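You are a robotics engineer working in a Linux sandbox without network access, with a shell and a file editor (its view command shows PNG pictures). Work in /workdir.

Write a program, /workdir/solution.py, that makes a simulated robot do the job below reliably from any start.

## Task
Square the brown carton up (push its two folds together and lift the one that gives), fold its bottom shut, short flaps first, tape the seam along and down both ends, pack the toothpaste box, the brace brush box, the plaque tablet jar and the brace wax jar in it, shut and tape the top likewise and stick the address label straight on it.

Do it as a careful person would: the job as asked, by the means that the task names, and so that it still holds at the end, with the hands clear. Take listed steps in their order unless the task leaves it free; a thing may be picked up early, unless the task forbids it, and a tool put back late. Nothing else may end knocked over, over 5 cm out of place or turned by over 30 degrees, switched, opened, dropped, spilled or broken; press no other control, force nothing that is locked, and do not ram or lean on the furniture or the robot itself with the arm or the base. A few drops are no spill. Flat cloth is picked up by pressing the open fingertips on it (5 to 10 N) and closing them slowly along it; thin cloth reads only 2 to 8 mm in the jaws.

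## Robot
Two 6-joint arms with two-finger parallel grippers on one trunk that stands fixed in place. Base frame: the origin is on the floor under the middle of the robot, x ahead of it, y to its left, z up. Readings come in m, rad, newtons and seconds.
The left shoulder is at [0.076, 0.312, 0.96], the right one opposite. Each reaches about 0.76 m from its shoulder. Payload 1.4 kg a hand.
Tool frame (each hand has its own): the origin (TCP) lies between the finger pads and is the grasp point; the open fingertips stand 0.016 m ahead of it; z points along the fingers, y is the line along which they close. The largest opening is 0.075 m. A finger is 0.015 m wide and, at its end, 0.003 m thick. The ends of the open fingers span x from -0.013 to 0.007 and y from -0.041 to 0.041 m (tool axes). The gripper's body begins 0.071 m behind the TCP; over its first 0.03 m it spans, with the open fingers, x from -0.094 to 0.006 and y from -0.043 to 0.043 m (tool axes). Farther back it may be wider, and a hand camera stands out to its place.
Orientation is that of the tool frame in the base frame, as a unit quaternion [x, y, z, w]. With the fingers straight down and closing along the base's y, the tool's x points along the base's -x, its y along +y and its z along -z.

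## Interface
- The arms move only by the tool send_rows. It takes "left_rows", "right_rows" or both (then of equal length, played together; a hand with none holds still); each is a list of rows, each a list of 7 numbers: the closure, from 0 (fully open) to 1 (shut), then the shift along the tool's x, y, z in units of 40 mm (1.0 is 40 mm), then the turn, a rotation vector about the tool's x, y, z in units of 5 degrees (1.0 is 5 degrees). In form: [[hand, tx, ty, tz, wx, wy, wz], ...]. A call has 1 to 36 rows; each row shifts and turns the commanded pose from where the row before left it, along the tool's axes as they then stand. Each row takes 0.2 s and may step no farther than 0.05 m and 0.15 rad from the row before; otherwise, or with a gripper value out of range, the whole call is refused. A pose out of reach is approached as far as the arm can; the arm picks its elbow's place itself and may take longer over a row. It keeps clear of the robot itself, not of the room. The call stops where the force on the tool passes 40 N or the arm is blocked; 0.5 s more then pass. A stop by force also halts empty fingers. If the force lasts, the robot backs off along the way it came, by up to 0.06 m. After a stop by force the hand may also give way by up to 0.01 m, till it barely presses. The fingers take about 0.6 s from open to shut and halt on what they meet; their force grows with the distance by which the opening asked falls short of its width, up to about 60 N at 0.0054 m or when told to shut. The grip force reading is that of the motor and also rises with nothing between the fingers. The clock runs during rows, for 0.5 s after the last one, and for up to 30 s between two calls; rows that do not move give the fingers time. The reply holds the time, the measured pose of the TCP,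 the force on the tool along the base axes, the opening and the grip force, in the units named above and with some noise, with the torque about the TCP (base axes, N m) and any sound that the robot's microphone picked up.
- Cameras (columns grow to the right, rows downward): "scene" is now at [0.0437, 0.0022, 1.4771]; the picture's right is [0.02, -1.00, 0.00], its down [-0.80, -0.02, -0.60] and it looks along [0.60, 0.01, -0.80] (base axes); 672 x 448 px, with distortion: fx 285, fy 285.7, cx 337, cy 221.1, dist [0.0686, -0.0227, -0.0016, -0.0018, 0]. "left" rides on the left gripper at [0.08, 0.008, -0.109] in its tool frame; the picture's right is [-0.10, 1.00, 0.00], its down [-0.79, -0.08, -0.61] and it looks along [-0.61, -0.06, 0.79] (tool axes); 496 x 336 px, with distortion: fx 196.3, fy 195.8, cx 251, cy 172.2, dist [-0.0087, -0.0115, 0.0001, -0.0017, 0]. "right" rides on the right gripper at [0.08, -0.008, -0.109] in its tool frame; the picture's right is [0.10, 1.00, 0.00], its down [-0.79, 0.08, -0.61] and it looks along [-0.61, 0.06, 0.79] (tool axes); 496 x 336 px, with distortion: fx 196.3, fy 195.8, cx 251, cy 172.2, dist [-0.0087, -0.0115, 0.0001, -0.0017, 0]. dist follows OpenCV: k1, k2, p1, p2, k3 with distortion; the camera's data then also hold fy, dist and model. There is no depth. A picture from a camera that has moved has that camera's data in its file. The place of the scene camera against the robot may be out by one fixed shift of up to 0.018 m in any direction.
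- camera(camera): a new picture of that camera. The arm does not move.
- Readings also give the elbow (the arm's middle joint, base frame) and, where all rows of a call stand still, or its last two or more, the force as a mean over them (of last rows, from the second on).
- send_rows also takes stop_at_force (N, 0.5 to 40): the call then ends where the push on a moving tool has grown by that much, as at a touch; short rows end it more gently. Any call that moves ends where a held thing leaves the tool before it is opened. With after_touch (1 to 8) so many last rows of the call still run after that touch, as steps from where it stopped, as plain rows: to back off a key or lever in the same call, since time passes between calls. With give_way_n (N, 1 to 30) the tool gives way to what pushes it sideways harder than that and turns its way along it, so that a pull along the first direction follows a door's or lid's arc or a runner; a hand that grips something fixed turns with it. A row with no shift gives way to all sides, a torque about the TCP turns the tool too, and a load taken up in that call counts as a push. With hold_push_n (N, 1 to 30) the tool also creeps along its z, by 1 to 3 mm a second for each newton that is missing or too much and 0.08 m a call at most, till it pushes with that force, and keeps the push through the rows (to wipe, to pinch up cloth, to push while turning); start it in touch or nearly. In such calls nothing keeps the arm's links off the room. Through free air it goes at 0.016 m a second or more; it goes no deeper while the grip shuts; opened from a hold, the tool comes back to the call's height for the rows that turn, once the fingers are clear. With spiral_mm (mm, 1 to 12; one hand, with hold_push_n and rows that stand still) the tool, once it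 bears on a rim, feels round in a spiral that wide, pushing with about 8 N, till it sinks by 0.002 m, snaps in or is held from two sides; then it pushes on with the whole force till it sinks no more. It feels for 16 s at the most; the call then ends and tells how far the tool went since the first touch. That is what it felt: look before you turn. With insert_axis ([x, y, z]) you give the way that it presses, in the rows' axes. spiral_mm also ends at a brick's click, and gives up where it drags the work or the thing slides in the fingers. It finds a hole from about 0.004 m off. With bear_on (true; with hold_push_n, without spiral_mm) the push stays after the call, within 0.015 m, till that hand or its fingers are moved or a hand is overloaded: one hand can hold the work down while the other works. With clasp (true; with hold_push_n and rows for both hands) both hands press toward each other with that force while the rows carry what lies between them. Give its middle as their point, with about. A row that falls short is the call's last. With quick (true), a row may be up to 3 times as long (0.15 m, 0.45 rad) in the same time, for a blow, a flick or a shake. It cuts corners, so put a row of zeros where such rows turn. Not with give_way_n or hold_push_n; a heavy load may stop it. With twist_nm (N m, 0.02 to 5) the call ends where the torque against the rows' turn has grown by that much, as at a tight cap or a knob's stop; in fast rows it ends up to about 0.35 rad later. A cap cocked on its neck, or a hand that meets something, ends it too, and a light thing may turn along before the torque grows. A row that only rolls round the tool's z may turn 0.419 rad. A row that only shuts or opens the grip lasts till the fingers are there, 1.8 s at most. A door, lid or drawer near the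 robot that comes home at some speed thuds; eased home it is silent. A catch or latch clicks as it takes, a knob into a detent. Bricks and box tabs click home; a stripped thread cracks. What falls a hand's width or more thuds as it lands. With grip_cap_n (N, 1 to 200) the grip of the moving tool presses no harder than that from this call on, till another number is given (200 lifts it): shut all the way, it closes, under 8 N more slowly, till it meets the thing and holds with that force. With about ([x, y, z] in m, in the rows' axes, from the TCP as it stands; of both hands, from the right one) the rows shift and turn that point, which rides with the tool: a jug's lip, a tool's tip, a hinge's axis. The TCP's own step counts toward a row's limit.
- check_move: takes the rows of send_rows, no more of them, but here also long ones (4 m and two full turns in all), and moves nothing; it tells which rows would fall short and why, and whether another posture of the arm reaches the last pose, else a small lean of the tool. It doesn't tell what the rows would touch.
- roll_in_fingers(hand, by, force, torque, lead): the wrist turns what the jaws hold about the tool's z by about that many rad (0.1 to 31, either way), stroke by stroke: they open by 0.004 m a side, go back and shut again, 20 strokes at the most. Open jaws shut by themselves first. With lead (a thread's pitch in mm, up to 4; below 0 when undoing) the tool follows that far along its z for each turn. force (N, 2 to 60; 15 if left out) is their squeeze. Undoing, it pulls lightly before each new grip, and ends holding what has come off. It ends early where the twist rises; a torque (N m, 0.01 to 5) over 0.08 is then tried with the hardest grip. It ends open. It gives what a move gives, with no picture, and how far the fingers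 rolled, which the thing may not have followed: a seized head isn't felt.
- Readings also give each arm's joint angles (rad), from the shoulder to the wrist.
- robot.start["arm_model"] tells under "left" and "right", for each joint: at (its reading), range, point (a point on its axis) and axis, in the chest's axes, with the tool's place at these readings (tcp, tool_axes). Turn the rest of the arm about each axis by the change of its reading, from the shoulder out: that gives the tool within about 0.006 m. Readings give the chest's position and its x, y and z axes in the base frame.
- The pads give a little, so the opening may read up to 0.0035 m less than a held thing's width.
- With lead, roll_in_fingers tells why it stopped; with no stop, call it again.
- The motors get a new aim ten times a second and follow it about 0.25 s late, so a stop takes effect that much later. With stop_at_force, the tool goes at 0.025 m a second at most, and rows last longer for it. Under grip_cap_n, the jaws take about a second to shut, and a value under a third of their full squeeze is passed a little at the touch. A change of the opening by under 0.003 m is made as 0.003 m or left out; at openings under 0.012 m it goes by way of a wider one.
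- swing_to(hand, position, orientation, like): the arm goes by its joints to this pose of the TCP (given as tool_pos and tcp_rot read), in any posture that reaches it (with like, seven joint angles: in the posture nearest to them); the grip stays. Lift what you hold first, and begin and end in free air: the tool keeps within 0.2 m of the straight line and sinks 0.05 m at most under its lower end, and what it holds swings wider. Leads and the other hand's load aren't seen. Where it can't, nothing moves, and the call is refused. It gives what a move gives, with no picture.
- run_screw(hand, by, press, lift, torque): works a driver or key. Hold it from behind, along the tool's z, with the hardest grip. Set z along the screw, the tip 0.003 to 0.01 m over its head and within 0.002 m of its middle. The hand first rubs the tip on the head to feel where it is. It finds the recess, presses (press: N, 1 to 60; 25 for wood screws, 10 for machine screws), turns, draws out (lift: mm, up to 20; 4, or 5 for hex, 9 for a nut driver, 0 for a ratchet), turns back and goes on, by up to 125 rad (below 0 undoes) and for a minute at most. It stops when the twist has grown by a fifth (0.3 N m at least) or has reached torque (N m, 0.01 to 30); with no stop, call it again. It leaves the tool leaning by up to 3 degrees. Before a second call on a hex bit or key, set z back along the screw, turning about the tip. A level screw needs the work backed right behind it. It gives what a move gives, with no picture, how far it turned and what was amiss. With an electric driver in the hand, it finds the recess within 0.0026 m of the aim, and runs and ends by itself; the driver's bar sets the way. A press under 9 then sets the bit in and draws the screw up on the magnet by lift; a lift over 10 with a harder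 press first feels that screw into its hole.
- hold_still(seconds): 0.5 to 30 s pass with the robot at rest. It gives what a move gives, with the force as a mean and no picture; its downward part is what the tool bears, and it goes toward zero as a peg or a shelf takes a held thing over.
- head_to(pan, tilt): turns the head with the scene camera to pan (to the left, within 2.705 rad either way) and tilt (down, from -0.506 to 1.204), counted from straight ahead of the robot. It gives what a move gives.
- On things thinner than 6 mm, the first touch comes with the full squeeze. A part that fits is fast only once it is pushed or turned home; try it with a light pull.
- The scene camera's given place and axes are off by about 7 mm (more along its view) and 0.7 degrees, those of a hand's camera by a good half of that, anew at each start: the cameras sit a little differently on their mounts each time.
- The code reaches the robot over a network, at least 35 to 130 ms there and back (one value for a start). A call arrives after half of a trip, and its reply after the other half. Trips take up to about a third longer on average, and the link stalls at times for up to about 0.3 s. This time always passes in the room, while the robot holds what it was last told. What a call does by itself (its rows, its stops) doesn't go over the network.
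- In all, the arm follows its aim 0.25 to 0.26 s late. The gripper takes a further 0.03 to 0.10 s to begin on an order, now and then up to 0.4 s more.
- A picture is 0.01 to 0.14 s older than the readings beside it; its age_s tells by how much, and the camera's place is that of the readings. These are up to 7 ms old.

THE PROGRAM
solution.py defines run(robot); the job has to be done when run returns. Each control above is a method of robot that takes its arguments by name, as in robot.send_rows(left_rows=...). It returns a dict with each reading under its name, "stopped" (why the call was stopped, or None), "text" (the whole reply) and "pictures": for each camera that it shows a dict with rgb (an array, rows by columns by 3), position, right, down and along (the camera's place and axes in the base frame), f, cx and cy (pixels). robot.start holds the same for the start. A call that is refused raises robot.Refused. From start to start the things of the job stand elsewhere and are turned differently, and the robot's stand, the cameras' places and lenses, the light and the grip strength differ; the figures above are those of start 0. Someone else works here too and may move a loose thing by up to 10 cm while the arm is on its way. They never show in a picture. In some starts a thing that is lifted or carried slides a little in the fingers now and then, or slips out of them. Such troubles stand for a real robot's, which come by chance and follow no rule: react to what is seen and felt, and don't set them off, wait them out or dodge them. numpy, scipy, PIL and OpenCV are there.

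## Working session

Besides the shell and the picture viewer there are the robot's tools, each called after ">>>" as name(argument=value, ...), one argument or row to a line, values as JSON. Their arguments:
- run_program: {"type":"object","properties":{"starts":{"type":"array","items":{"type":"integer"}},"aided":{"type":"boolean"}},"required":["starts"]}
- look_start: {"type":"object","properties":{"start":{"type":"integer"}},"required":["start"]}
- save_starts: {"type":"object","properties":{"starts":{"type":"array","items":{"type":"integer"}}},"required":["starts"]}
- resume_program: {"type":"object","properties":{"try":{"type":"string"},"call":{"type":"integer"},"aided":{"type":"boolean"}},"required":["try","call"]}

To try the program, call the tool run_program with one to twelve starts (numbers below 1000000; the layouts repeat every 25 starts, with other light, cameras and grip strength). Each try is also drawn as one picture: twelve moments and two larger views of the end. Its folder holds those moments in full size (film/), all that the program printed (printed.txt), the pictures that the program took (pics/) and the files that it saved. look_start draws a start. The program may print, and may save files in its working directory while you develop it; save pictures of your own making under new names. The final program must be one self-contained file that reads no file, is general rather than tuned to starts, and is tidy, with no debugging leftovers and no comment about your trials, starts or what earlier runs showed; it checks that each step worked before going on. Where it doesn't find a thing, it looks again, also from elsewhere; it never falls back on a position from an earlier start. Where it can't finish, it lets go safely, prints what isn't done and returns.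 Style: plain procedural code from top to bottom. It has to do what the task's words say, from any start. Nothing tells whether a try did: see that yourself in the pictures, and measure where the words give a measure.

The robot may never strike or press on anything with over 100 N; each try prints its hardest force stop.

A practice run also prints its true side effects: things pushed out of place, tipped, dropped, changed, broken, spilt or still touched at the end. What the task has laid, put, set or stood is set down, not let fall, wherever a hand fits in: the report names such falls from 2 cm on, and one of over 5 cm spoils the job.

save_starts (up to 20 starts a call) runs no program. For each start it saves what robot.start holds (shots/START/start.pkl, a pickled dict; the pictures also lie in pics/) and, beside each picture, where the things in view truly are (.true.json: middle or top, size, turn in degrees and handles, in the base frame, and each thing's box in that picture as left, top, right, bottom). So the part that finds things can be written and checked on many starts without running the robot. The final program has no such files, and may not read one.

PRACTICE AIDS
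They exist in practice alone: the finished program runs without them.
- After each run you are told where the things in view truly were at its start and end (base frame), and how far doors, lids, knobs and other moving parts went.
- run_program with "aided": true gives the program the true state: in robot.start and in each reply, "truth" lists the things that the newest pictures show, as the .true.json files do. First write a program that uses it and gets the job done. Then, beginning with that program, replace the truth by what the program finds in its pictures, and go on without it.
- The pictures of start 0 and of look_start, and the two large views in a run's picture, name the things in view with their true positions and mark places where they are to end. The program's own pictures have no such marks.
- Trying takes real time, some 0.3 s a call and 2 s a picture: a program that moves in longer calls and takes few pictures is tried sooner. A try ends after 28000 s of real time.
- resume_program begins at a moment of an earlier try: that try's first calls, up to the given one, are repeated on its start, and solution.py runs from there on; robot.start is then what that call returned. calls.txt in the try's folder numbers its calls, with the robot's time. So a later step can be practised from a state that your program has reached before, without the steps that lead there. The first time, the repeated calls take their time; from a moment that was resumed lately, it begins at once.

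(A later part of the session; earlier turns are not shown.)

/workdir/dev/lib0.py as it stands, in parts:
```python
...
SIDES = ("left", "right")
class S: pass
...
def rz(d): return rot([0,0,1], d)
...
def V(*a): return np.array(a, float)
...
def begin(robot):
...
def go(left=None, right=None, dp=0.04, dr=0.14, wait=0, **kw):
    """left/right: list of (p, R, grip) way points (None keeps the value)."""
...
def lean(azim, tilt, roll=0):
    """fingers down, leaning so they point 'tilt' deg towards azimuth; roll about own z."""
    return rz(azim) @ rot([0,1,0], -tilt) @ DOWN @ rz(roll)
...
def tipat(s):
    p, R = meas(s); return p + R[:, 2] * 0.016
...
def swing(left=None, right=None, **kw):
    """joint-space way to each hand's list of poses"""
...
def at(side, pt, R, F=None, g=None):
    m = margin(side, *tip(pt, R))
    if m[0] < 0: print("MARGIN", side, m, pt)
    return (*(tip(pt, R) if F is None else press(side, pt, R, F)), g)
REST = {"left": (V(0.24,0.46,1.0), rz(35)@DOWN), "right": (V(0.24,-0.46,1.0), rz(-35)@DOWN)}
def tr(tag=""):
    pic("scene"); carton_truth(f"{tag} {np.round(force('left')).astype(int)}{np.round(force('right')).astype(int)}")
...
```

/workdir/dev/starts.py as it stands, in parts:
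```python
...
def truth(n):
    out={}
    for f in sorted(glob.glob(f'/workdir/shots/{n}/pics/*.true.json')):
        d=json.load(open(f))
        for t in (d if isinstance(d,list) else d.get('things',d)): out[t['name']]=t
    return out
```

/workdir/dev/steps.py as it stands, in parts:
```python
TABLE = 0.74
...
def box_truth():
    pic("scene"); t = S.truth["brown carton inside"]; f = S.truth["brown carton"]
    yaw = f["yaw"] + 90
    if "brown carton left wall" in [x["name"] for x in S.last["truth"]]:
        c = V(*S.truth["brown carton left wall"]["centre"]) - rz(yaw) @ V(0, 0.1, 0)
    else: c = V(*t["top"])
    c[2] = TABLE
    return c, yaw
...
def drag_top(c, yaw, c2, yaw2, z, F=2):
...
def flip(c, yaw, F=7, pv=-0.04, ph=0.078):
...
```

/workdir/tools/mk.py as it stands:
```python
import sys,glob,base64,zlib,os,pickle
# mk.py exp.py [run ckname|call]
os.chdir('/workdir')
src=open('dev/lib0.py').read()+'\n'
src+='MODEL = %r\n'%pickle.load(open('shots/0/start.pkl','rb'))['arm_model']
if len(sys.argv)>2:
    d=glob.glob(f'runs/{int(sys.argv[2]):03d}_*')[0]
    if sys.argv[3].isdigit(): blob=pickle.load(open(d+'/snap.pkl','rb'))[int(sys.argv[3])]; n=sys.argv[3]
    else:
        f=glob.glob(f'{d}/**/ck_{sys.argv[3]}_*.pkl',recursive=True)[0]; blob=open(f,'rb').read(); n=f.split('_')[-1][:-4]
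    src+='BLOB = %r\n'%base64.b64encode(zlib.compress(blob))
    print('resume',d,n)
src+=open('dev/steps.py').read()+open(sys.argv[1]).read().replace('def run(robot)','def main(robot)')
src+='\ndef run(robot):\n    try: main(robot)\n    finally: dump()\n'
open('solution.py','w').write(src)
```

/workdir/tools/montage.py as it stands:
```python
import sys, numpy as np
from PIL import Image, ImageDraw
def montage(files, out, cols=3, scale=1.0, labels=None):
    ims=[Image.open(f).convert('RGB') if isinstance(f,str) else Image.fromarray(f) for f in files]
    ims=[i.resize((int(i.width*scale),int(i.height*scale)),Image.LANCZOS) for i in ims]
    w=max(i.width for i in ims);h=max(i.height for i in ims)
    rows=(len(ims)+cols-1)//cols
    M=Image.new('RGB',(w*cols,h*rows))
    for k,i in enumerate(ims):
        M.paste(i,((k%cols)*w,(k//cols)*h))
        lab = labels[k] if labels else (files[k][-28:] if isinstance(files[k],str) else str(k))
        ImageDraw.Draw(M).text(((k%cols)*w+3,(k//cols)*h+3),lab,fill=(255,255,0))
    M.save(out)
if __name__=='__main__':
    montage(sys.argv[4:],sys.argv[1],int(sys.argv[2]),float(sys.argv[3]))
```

>>> resume_program(
  try="runs/047_start1",
  call=206,
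  aided=true,
)

```text
start 1: the program ran to its end; ended at 327 s after 22 calls; force stops 0; side effects: none; picture: runs/048_start1/film.png
truly, at the start (base frame, m): brown carton middle [0.454, 0.01, 0.742], turned -90.0 degrees; toothpaste box middle [0.559, 0.249, 0.759], turned -91.0 degrees; brown carton inside top [0.409, 0.01, 0.813], turned -90.0 degrees; brace brush box middle [0.476, 0.251, 0.755], turned -91.0 degrees; plaque tablet jar middle [0.382, 0.292, 0.764], turned -91.0 degrees; brace wax jar middle [0.381, 0.214, 0.76], turned -91.0 degrees; address label middle [0.452, -0.475, 0.815], turned -99.0 degrees; folded teal t-shirt middle [0.444, 0.482, 0.792], turned -90.0 degrees; folded teal t-shirt middle [0.445, 0.483, 0.771], turned -89.0 degrees; label feeder middle [0.483, -0.479, 0.777], turned -99.0 degrees; folded teal t-shirt middle [0.449, 0.476, 0.75], turned -91.0 degrees; red tape gun middle [0.463, -0.299, 0.769], turned 2.0 degrees; brown carton back bottom flap middle [0.368, -0.13, 0.751], turned to 0.0 degrees (shut 90.0, open 0.0); white goods tray middle [0.461, 0.251, 0.745], turned -91.0 degrees; brown carton back wall middle [0.454, -0.13, 0.751], turned to 178.0 degrees (shut 90.0, open 0.0)
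truly, at the end (base frame, m): brown carton middle [0.355, -0.021, 0.861], turned -74.0 degrees; toothpaste box middle [0.559, 0.249, 0.759], turned -91.0 degrees; brown carton inside top [0.424, -0.002, 0.906], turned -74.0 degrees; brace brush box middle [0.476, 0.251, 0.755], turned -91.0 degrees; plaque tablet jar middle [0.381, 0.292, 0.764], turned -90.0 degrees; brace wax jar middle [0.381, 0.214, 0.76], turned -91.0 degrees; address label middle [0.452, -0.475, 0.815], turned -99.0 degrees; red tape gun middle [0.347, -0.337, 0.769], turned 77.0 degrees; folded teal t-shirt middle [0.445, 0.488, 0.792], turned -90.0 degrees; folded teal t-shirt middle [0.445, 0.487, 0.771], turned -89.0 degrees; folded teal t-shirt middle [0.449, 0.479, 0.75], turned -92.0 degrees; label feeder middle [0.483, -0.479, 0.777], turned -99.0 degrees; white goods tray middle [0.461, 0.251, 0.745], turned -91.0 degrees; brown carton left wall middle [0.397, 0.093, 0.861], turned to 87.4 degrees (shut 90.0, open 0.0); brown carton right wall middle [0.452, -0.103, 0.861], turned to 87.4 degrees (shut 90.0, open 0.0); brown carton left bottom flap middle [0.405, 0.059, 0.908], turned to 90.0 degrees (shut 90.0, open 0.0)
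truly, parts that move: brown carton back bottom flap turns from 90 (shut) to 0 (open) degrees: 0 at the start, 0 to 90.3 on the way, 90.3 at the end; brown carton back wall turns from 90 (shut) to 0 (open) degrees: 178 at the start, 92.6 to 178 on the way, 92.6 at the end; brown carton left wall turns from 90 (shut) to 0 (open) degrees: 87.4 at the start, 87.4 to 87.4 on the way, 87.4 at the end; brown carton left top flap turns from 90 (shut) to 0 (open) degrees: 0 at the start, 0 to 0 on the way, 0 at the end; brown carton front bottom flap turns from 90 (shut) to 0 (open) degrees: 90.3 at the start, 90.3 to 90.3 on the way, 90.3 at the end; brown carton back top flap turns from 90 (shut) to 0 (open) degrees: 0.9 at the start, 0.8 to 2.1 on the way, 1.8 at the end; brown carton right bottom flap turns from 90 (shut) to 0 (open) degrees: 90 at the start, 90 to 90 on the way, 90 at the end; brown carton right wall turns from 90 (shut) to 0 (open) degrees: 87.4 at the start, 87.4 to 87.4 on the way, 87.4 at the end
[ 0.437 -0.017  0.74 ] 46.0
[211] on top [0 1 5][-2 -1  2] BBF=90 FBF=90 LBF=90 LW=87 |[386 -68 861] -44 90
[213] turn 0.25 [[4.0, 8.0], [-9.0, -2.0]] [0 0 2][3 2 1] BBF=90 FBF=90 LBF=90 LW=87 RBF=90 |[382 -66 861] -46 90
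[215] turn 0.5 [[5.0, 3.0], [-1.0, -2.0]] [-2  0  2][2 1 2] BBF=90 FBF=90 LBF=90 LW=87 RBF=90 |[366 -50 861] -58 90
[217] turn 0.75 [[2.0, 1.0], [-1.0, 0.0]] [-1 -1  3][0 0 2] BBF=90 FBF=90 LBF=90 LW=87 RBF=90 |[360 -34 861] -67 90
[219] turn 1 [[4.0, -1.0], [-1.0, 0.0]] [-3 -1  5][2 0 2] BBF=90 BTF=2 FBF=90 LBF=90 LW=87 RBF=90 |[354 -22 861] -74 90
[221] turn 1 [[4.0, -1.0], [-1.0, 0.0]] [-4 -1  4][0 1 2] BBF=90 BTF=2 FBF=90 LBF=90 LW=87 RBF=90 |[354 -22 861] -74 90
[223] turn 1 [[3.0, -1.0], [-0.0, 0.0]] [-4 -1  4][3 0 2] BBF=90 BTF=2 FBF=90 LBF=90 LW=87 RBF=90 |[354 -22 861] -74 90
[226] left alone [-2  2 -1][-1 -1 -1] BBF=90 BTF=2 FBF=90 LBF=90 LW=87 RBF=90 |[355 -21 861] -74 90
[ 0.424 -0.002  0.74 ] 16.0
```

```bash
cd /workdir; python3 tools/last.py -k scene -c 4 -s 1.8 --crop 220,70,460,290 -a -12
```

```text
/workdir/runs/048_start1 10
```

View /workdir/tmp/m.png

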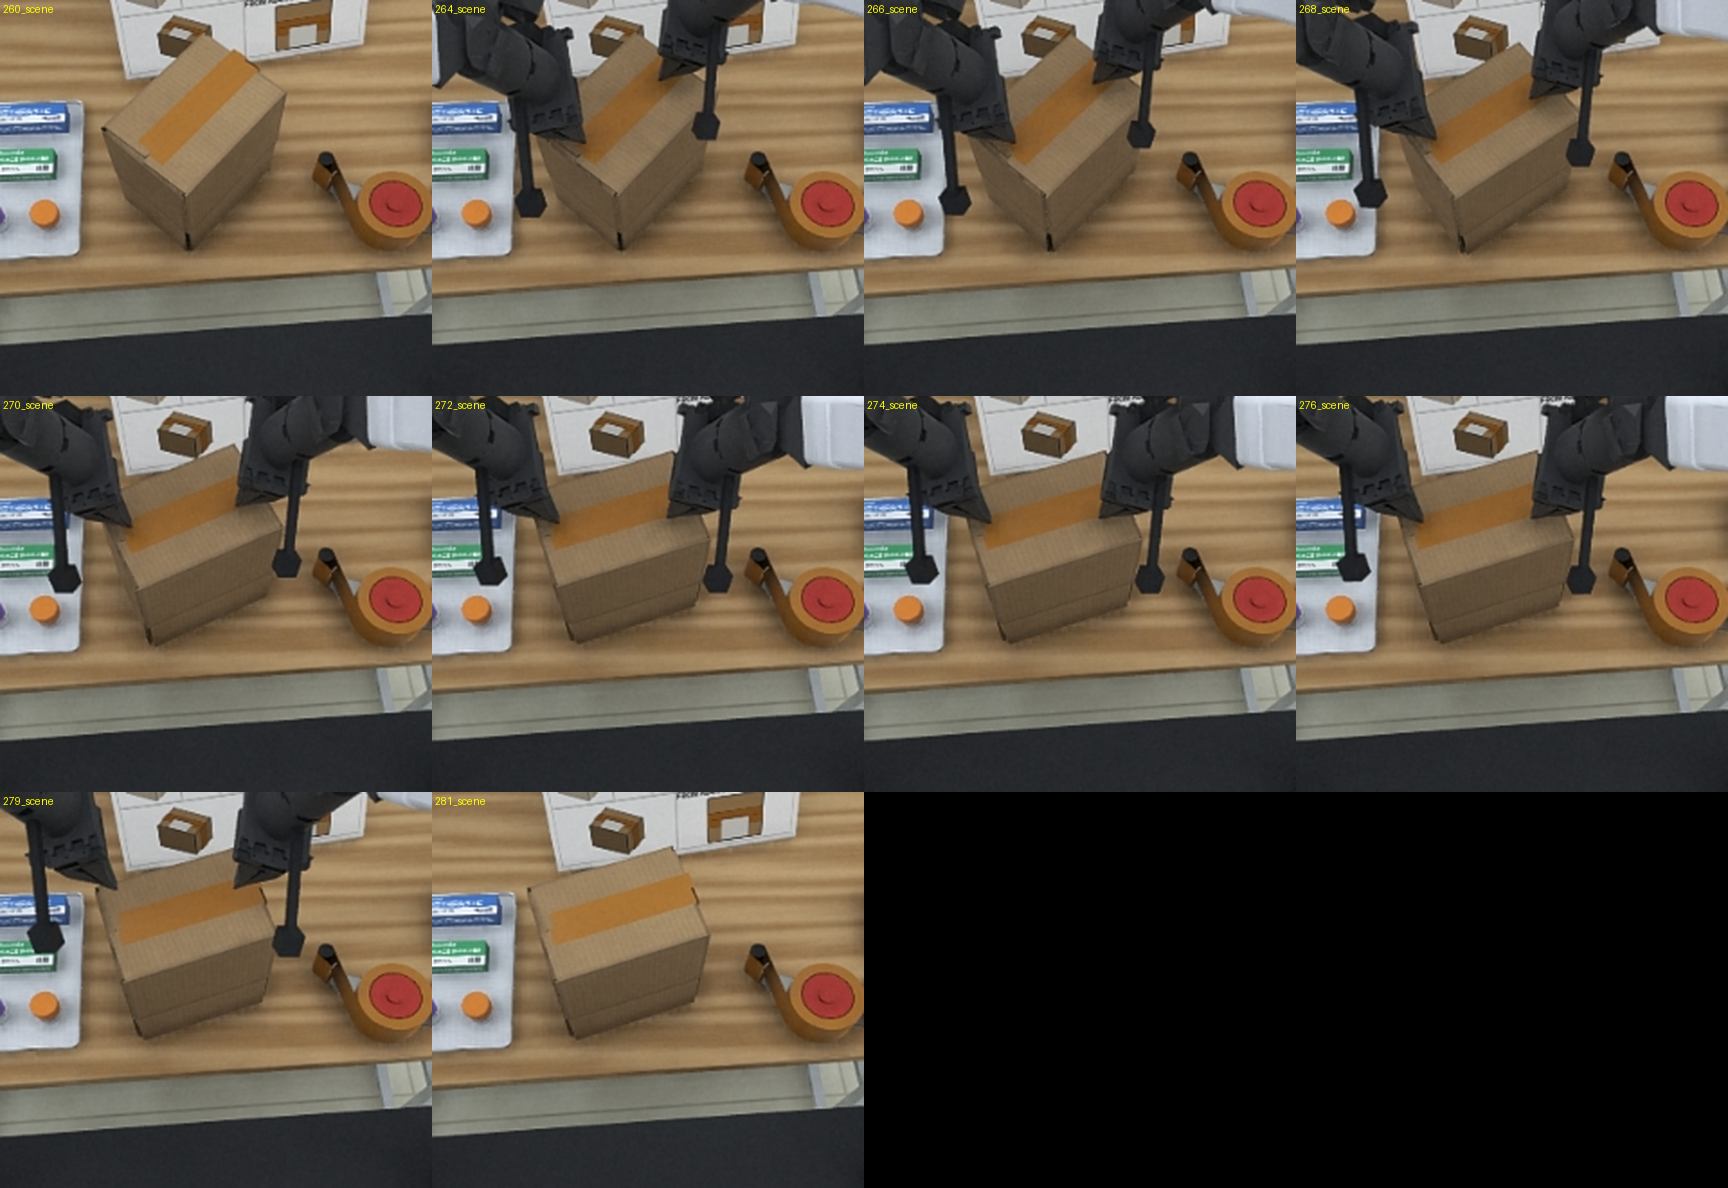

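```bash
cd /workdir
cat > dev/e1.py <<'EOF'
def run(robot):
    begin(robot); S.log=[]; S.misses=0
    c,yaw=box_truth(); print(c,yaw)
    drag_top(c,yaw,V(0.42,0.0,TABLE),-16,0.916)
    swing(**REST); c,yaw=box_truth(); c=V(*S.truth["brown carton inside"]["top"][:2],TABLE); print(c,yaw); S.c=c; S.yaw=yaw
    if abs(yaw)<12: flip(c,yaw)
EOF
python3 tools/mk.py dev/e1.py 48 228
```

```text
resume runs/048_start1 228
```

>>> resume_program(
  try="runs/048_start1",
  call=228,
  aided=true,
)

```text
start 1: the program ran to its end; ended at 373 s after 41 calls; force stops 0; side effects: none; picture: runs/049_start1/film.png
truly, at the start (base frame, m): brown carton middle [0.454, 0.01, 0.742], turned -90.0 degrees; toothpaste box middle [0.559, 0.249, 0.759], turned -91.0 degrees; brown carton inside top [0.409, 0.01, 0.813], turned -90.0 degrees; brace brush box middle [0.476, 0.251, 0.755], turned -91.0 degrees; plaque tablet jar middle [0.382, 0.292, 0.764], turned -91.0 degrees; brace wax jar middle [0.381, 0.214, 0.76], turned -91.0 degrees; address label middle [0.452, -0.475, 0.815], turned -99.0 degrees; folded teal t-shirt middle [0.444, 0.482, 0.792], turned -90.0 degrees; folded teal t-shirt middle [0.445, 0.483, 0.771], turned -89.0 degrees; label feeder middle [0.483, -0.479, 0.777], turned -99.0 degrees; folded teal t-shirt middle [0.449, 0.476, 0.75], turned -91.0 degrees; red tape gun middle [0.463, -0.299, 0.769], turned 2.0 degrees; brown carton back bottom flap middle [0.368, -0.13, 0.751], turned to 0.0 degrees (shut 90.0, open 0.0); white goods tray middle [0.461, 0.251, 0.745], turned -91.0 degrees; brown carton back wall middle [0.454, -0.13, 0.751], turned to 178.0 degrees (shut 90.0, open 0.0)
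truly, at the end (base frame, m): brown carton middle [0.549, -0.018, 0.885], turned -84.0 degrees; toothpaste box middle [0.559, 0.249, 0.759], turned -91.0 degrees; brace brush box middle [0.476, 0.251, 0.755], turned -91.0 degrees; plaque tablet jar middle [0.381, 0.292, 0.764], turned -90.0 degrees; brace wax jar middle [0.381, 0.214, 0.76], turned -91.0 degrees; address label middle [0.452, -0.475, 0.815], turned -99.0 degrees; brown carton right top flap middle [0.479, -0.132, 0.814], turned to -1.5 degrees (shut 90.0, open 0.0); brown carton left top flap middle [0.457, 0.072, 0.813], turned to -0.9 degrees (shut 90.0, open 0.0); brown carton front top flap middle [0.464, -0.027, 0.885], turned to 1.0 degrees (shut 90.0, open 0.0); brown carton left wall middle [0.539, 0.081, 0.813], turned to 87.4 degrees (shut 90.0, open 0.0); brown carton right wall middle [0.561, -0.122, 0.814], turned to 87.4 degrees (shut 90.0, open 0.0); brown carton left bottom flap middle [0.589, 0.05, 0.815], turned to 89.9 degrees (shut 90.0, open 0.0); white goods tray middle [0.461, 0.251, 0.745], turned -91.0 degrees; red tape gun middle [0.347, -0.337, 0.769], turned 77.0 degrees; brown carton back top flap middle [0.464, -0.033, 0.742], turned to 1.0 degrees (shut 90.0, open 0.0); brown carton back wall middle [0.55, -0.024, 0.742], turned to 92.6 degrees (shut 90.0, open 0.0)
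truly, parts that move: brown carton back bottom flap turns from 90 (shut) to 0 (open) degrees: 0 at the start, 0 to 90.3 on the way, 90.3 at the end; brown carton back wall turns from 90 (shut) to 0 (open) degrees: 178 at the start, 92.6 to 178 on the way, 92.6 at the end; brown carton left wall turns from 90 (shut) to 0 (open) degrees: 87.4 at the start, 87.4 to 87.4 on the way, 87.4 at the end; brown carton front bottom flap turns from 90 (shut) to 0 (open) degrees: 90.3 at the start, 90.3 to 90.3 on the way, 90.3 at the end; brown carton left bottom flap turns from 90 (shut) to 0 (open) degrees: 90 at the start, 89.9 to 90 on the way, 89.9 at the end; brown carton right bottom flap turns from 90 (shut) to 0 (open) degrees: 90 at the start, 90 to 90 on the way, 90 at the end; brown carton right wall turns from 90 (shut) to 0 (open) degrees: 87.4 at the start, 87.4 to 87.4 on the way, 87.4 at the end; brown carton left top flap turns from 90 (shut) to 0 (open) degrees: 0 at the start, -0.9 to 5.5 on the way, -0.9 at the end
[ 0.425 -0.003  0.74 ] 16.0
[233] on top [1 0 4][-1 -1  4] BBF=90 BTF=4 FBF=90 LBF=90 LW=87 RBF=90 |[357 -20 861] -74 90
[235] turn 0.25 [[7.0, 3.0], [-7.0, -1.0]] [-3  0  3][ 3 -1  4] BBF=90 BTF=2 FBF=90 LBF=90 LW=87 RBF=90 |[356 -21 861] -74 90
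[237] turn 0.5 [[9.0, 2.0], [-3.0, -0.0]] [-3  1  4][2 0 2] BBF=90 BTF=2 FBF=90 LBF=90 LW=87 RBF=90 |[354 -14 861] -79 90
[239] turn 0.75 [[4.0, -0.0], [-2.0, -0.0]] [-6 -1  5][1 1 3] BBF=90 BTF=2 FBF=90 LBF=90 LW=87 RBF=90 |[357  -4 861] -87 90
[241] turn 1 [[1.0, -1.0], [-0.0, -0.0]] [-4  0  5][2 1 2] BBF=90 FBF=90 LBF=90 LW=87 RBF=90 RW=87 |[360   4 861] -93 90
[244] left alone [-1  0 -1][-1 -1 -1] BBF=90 FBF=90 LBF=90 LW=87 RBF=90 RW=87 |[360   4 861] -93 90
[0.432 0.    0.74 ] -3.0
[250] clasp [[-38, 104, 85], [-39, -102, 77]] [0 7 1][ 0 -8  0] FBF=90 LBF=90 LW=87 RBF=90 RW=87 |[359   4 861] -93 90
[252] up [[-33, 104, 109], [-34, -101, 105]] [ 0  7 -2][-1 -7 -1] FBF=90 LBF=90 LW=87 RBF=90 RW=87 |[380   3 893] -92 104
[254] up [[-21, 105, 134], [-22, -101, 131]] [ 2  9 -1][ 0 -9 -1] BBF=90 FBF=90 LBF=90 LW=87 RBF=90 RW=87 |[418   1 914] -92 117
[256] up [[-33, 99, 162], [-29, -97, 161]] [1 1 0][ 2 -1 -1] FTF=-2 LTF=6 LW=87 RW=87 |[486  -1 889] -85 177
[258] up [[-74, 92, 173], [-69, -91, 170]] [0 0 0][0 0 0] FTF=-2 LW=87 RW=87 |[448   3 890] -85 174
[260] over [[-68, 92, 159], [-62, -91, 153]] [-2  4  3][-2 -4  3] LW=87 |[456   4 885] -85 180
[262] over [[-30, 93, 157], [-24, -91, 151]] [-2  5  4][-4 -5  4] LW=87 RW=87 |[493   2 885] -84 180
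[264] over [[4, 93, 152], [12, -91, 149]] [-3  7  6][-3 -8  7] FTF=2 LW=87 RW=87 |[528   1 885] -83 180
[266] over [[27, 88, 150], [27, -81, 140]] [-3  6 10][-4 -3 10] FTF=13 LTF=2 LW=87 |[546  -9 885] -86 180
[268] free [[40, 133, 109], [34, -118, 138]] [0 0 0][-1  0  7] BTF=4 FTF=9 LW=87 RTF=-2 |[544 -15 893] -84 175
```

```bash
cd /workdir; python3 tools/last.py -k scene -c 4 -s 1.8 --crop 220,70,460,290 -a -11
```

```text
/workdir/runs/049_start1 11
```

View /workdir/tmp/m.png

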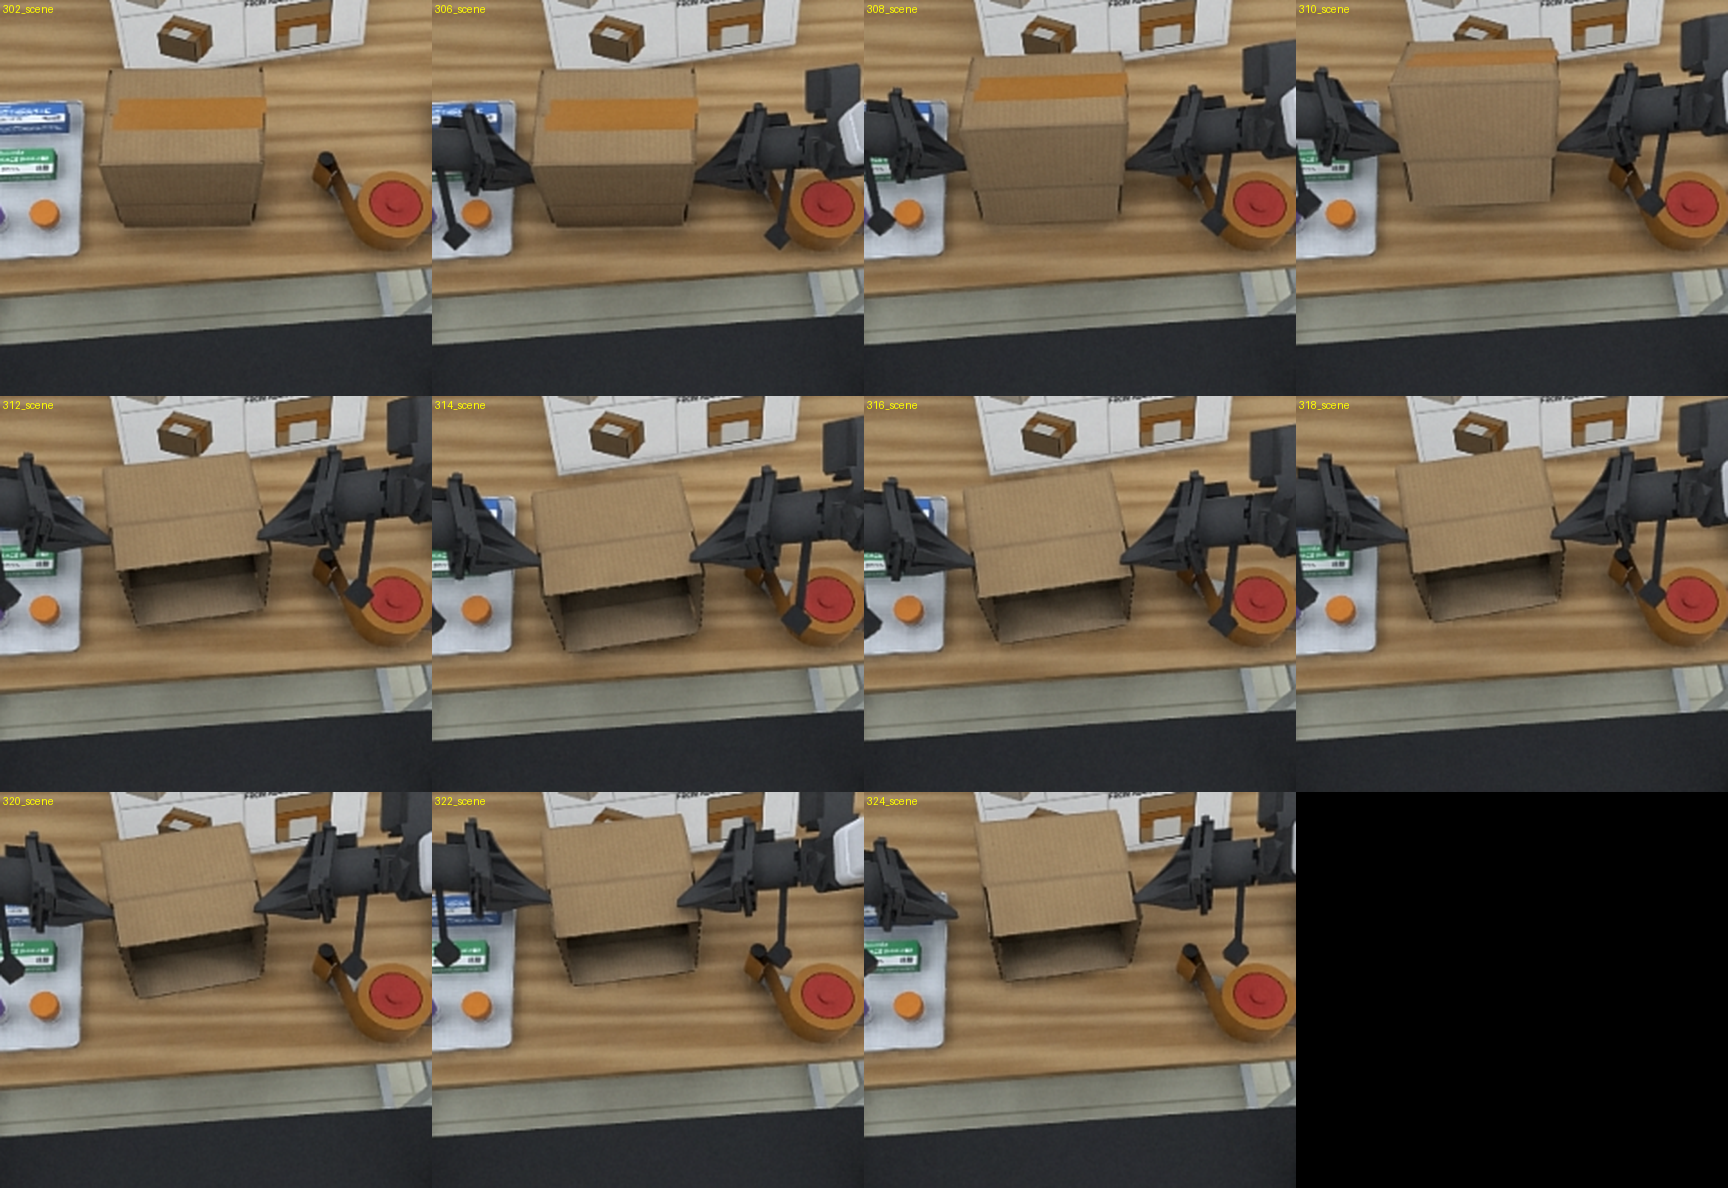

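```bash
cd /workdir
sed -n '244,251p' runs/049_start1/calls.txt
cat > dev/e1.py <<'EOF'
def run(robot):
    begin(robot); S.log=[]; S.misses=0
    c=S.c; yaw=S.yaw
    B = rz(yaw); sg = {"left": 1, "right": -1}; R = {s: lean(yaw - sg[s]*73, 65, -sg[s]*90) for s in SIDES}
    def pose(v, z, f=0, out=0): return {s: at(s, c + B @ V(v, sg[s]*(0.102 + out), z), R[s], B @ V(0, -sg[s]*f, 0), 1) for s in SIDES}
    def way(L): return {s: [pose(*a)[s] for a in L] for s in SIDES}
    def rep(tag): tr(f"{tag} t={S.last['t']:.1f} {[np.round(1000*B.T@(tipat(s)-c)).astype(int).tolist() for s in SIDES]}")
    swing(**pose(0, 0.22, 0, 0.06))
    for F in (5,14):
        go(**way([(0, 0.135, 0, 0.025)]), dp=0.02)
        go(**way([(0, 0.135, 0, -0.004), (0, 0.135, F)]), dp=0.004); rep(f"clasp {F}")
        go(**pose(0,0.175,F),dp=0.02); rep("up")
        S.robot.hold_still(seconds=3); rep("3 s")
        go(**pose(0,0.145,F),dp=0.02); rep("down")
        go(**way([(0, 0.145, 0), (0, 0.145, 0, 0.025)]), dp=0.006)
    F=7; pv=-0.025; ph=0.085
    go(**way([(pv, ph, 0, 0.025)]), dp=0.02)
    go(**way([(pv, ph, 0, -0.004), (pv, ph, F)]), dp=0.004); rep("clasp")
    go(**way([(pv,0.11,F),(pv,0.14,F),(pv-0.01,0.165,F),(pv-0.02,0.17,F),(pv-0.02,0.17,F),(pv-0.02,0.165,F),(pv-0.005,0.148,F),(pv+0.02,0.135,F),(pv+0.045,0.12,F),(pv+0.065,0.105,F),(pv+0.075,0.092,F)]),dp=0.04); rep("flip")
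    go(**way([(pv+0.075, 0.092, 0), (pv+0.075, 0.092, 0, 0.03)]), dp=0.006); rep("free")
EOF
python3 tools/mk.py dev/e1.py 49 246
```

```text
244 341.3 s camera
245 344.6 s send_rows
246 344.7 s camera
247 347.8 s send_rows
248 350.0 s send_rows
249 353.0 s send_rows
250 353.2 s camera
251 355.0 s send_rows
resume runs/049_start1 246
```

>>> resume_program(
  try="runs/049_start1",
  call=246,
  aided=true,
)

```text
start 1: the program ran to its end; ended at 386 s after 28 calls; force stops 0; side effects: none; picture: runs/050_start1/film.png
truly, at the start (base frame, m): brown carton middle [0.454, 0.01, 0.742], turned -90.0 degrees; toothpaste box middle [0.559, 0.249, 0.759], turned -91.0 degrees; brown carton inside top [0.409, 0.01, 0.813], turned -90.0 degrees; brace brush box middle [0.476, 0.251, 0.755], turned -91.0 degrees; plaque tablet jar middle [0.382, 0.292, 0.764], turned -91.0 degrees; brace wax jar middle [0.381, 0.214, 0.76], turned -91.0 degrees; address label middle [0.452, -0.475, 0.815], turned -99.0 degrees; folded teal t-shirt middle [0.444, 0.482, 0.792], turned -90.0 degrees; folded teal t-shirt middle [0.445, 0.483, 0.771], turned -89.0 degrees; label feeder middle [0.483, -0.479, 0.777], turned -99.0 degrees; folded teal t-shirt middle [0.449, 0.476, 0.75], turned -91.0 degrees; red tape gun middle [0.463, -0.299, 0.769], turned 2.0 degrees; brown carton back bottom flap middle [0.368, -0.13, 0.751], turned to 0.0 degrees (shut 90.0, open 0.0); white goods tray middle [0.461, 0.251, 0.745], turned -91.0 degrees; brown carton back wall middle [0.454, -0.13, 0.751], turned to 178.0 degrees (shut 90.0, open 0.0)
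truly, at the end (base frame, m): brown carton middle [0.36, 0.007, 0.861], turned -92.0 degrees; toothpaste box middle [0.559, 0.249, 0.759], turned -91.0 degrees; brown carton inside top [0.432, 0.004, 0.906], turned -92.0 degrees; brace brush box middle [0.476, 0.251, 0.755], turned -91.0 degrees; plaque tablet jar middle [0.381, 0.292, 0.764], turned -90.0 degrees; brace wax jar middle [0.381, 0.214, 0.76], turned -91.0 degrees; address label middle [0.452, -0.475, 0.815], turned -99.0 degrees; brown carton right wall middle [0.427, -0.101, 0.861], turned to 87.4 degrees (shut 90.0, open 0.0); brown carton left wall middle [0.436, 0.103, 0.861], turned to 87.4 degrees (shut 90.0, open 0.0); brown carton left top flap middle [0.436, 0.103, 0.779], turned to 0.0 degrees (shut 90.0, open 0.0); brown carton right top flap middle [0.427, -0.101, 0.779], turned to -0.0 degrees (shut 90.0, open 0.0); brown carton right bottom flap middle [0.43, -0.065, 0.908], turned to 89.9 degrees (shut 90.0, open 0.0); brown carton left bottom flap middle [0.433, 0.067, 0.908], turned to 89.9 degrees (shut 90.0, open 0.0); brown carton back wall middle [0.503, -0.005, 0.861], turned to 92.6 degrees (shut 90.0, open 0.0); white goods tray middle [0.461, 0.251, 0.745], turned -91.0 degrees; brown carton back top flap middle [0.502, -0.005, 0.775], turned to 1.3 degrees (shut 90.0, open 0.0)
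truly, parts that move: brown carton back bottom flap turns from 90 (shut) to 0 (open) degrees: 0 at the start, 0 to 90.3 on the way, 90.3 at the end; brown carton back wall turns from 90 (shut) to 0 (open) degrees: 178 at the start, 92.6 to 178 on the way, 92.6 at the end; brown carton left wall turns from 90 (shut) to 0 (open) degrees: 87.4 at the start, 87.4 to 87.4 on the way, 87.4 at the end; brown carton right wall turns from 90 (shut) to 0 (open) degrees: 87.4 at the start, 87.4 to 87.4 on the way, 87.4 at the end; brown carton left bottom flap turns from 90 (shut) to 0 (open) degrees: 90 at the start, 89.9 to 90 on the way, 89.9 at the end; brown carton right bottom flap turns from 90 (shut) to 0 (open) degrees: 90 at the start, 89.9 to 90 on the way, 89.9 at the end; brown carton front bottom flap turns from 90 (shut) to 0 (open) degrees: 90.3 at the start, 90.2 to 90.3 on the way, 90.2 at the end; brown carton left top flap turns from 90 (shut) to 0 (open) degrees: 0 at the start, 0 to 0 on the way, 0 at the end
[250] clasp 5 t=352.6 [[2, 106, 137], [0, -101, 135]] [2 7 0][-1 -6  0] BBF=90 FBF=90 LBF=90 LW=87 RBF=90 RW=87 |[360   6 861] -92 90
[252] up t=353.9 [[2, 106, 174], [-1, -102, 171]] [ 0  4 -1][ 1 -5 -1] BBF=90 FBF=90 LBF=90 LW=87 RBF=90 RW=87 |[360   6 862] -93 90
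[254] 3 s t=353.9 [[2, 106, 174], [-1, -102, 171]] [ 0  4 -1][ 1 -5 -1] BBF=90 FBF=90 LBF=90 LW=87 RBF=90 RW=87 |[360   6 862] -93 90
[256] down t=358.9 [[4, 107, 150], [-2, -101, 147]] [0 5 1][ 0 -6  1] BBF=90 FBF=90 LBF=90 LW=87 RBF=90 RW=87 |[362   6 861] -92 90
[260] clasp 14 t=366.4 [[1, 104, 137], [-4, -99, 135]] [ 3 13 -2][ -1 -14   0] BBF=90 FBF=90 LBF=90 LW=87 RBF=90 RW=87 |[360   7 862] -93 90
[262] up t=367.6 [[0, 104, 173], [-3, -99, 176]] [-2 12 -1][  0 -14   0] BBF=90 FBF=90 LBF=90 LW=87 RBF=90 RW=87 |[360   7 901] -93 91
[264] 3 s t=367.6 [[0, 104, 173], [-3, -99, 176]] [-2 12 -1][  0 -14   0] BBF=90 FBF=90 LBF=90 LW=87 RBF=90 RW=87 |[361   7 901] -93 91
[266] down t=372.6 [[1, 104, 146], [-2, -99, 150]] [ 2 13 -1][  0 -14   1] BBF=90 FBF=90 LBF=90 LW=87 RBF=90 RW=87 |[361   7 874] -93 91
[270] clasp t=380.5 [[-25, 105, 88], [-26, -101, 85]] [-1  7  0][ 1 -8 -2] FBF=90 LBF=90 LW=87 RBF=90 RW=87 |[359   5 861] -92 90
[272] flip t=383.4 [[50, 105, 95], [49, -101, 93]] [-2  8  1][-3 -7 -1] BBF=90 LBF=90 LW=87 RBF=90 RW=87 |[360   7 861] -92 90
[274] free t=386.2 [[47, 132, 96], [48, -129, 92]] [0 0 0][ 1  0 -1] LBF=90 LW=87 RBF=90 RW=87 |[360   7 861] -92 90
```

```bash
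cd /workdir; python3 tools/last.py -k scene -c 4 -s 1.8 --crop 220,70,460,290 -a -11
```

```text
/workdir/runs/050_start1 11
```

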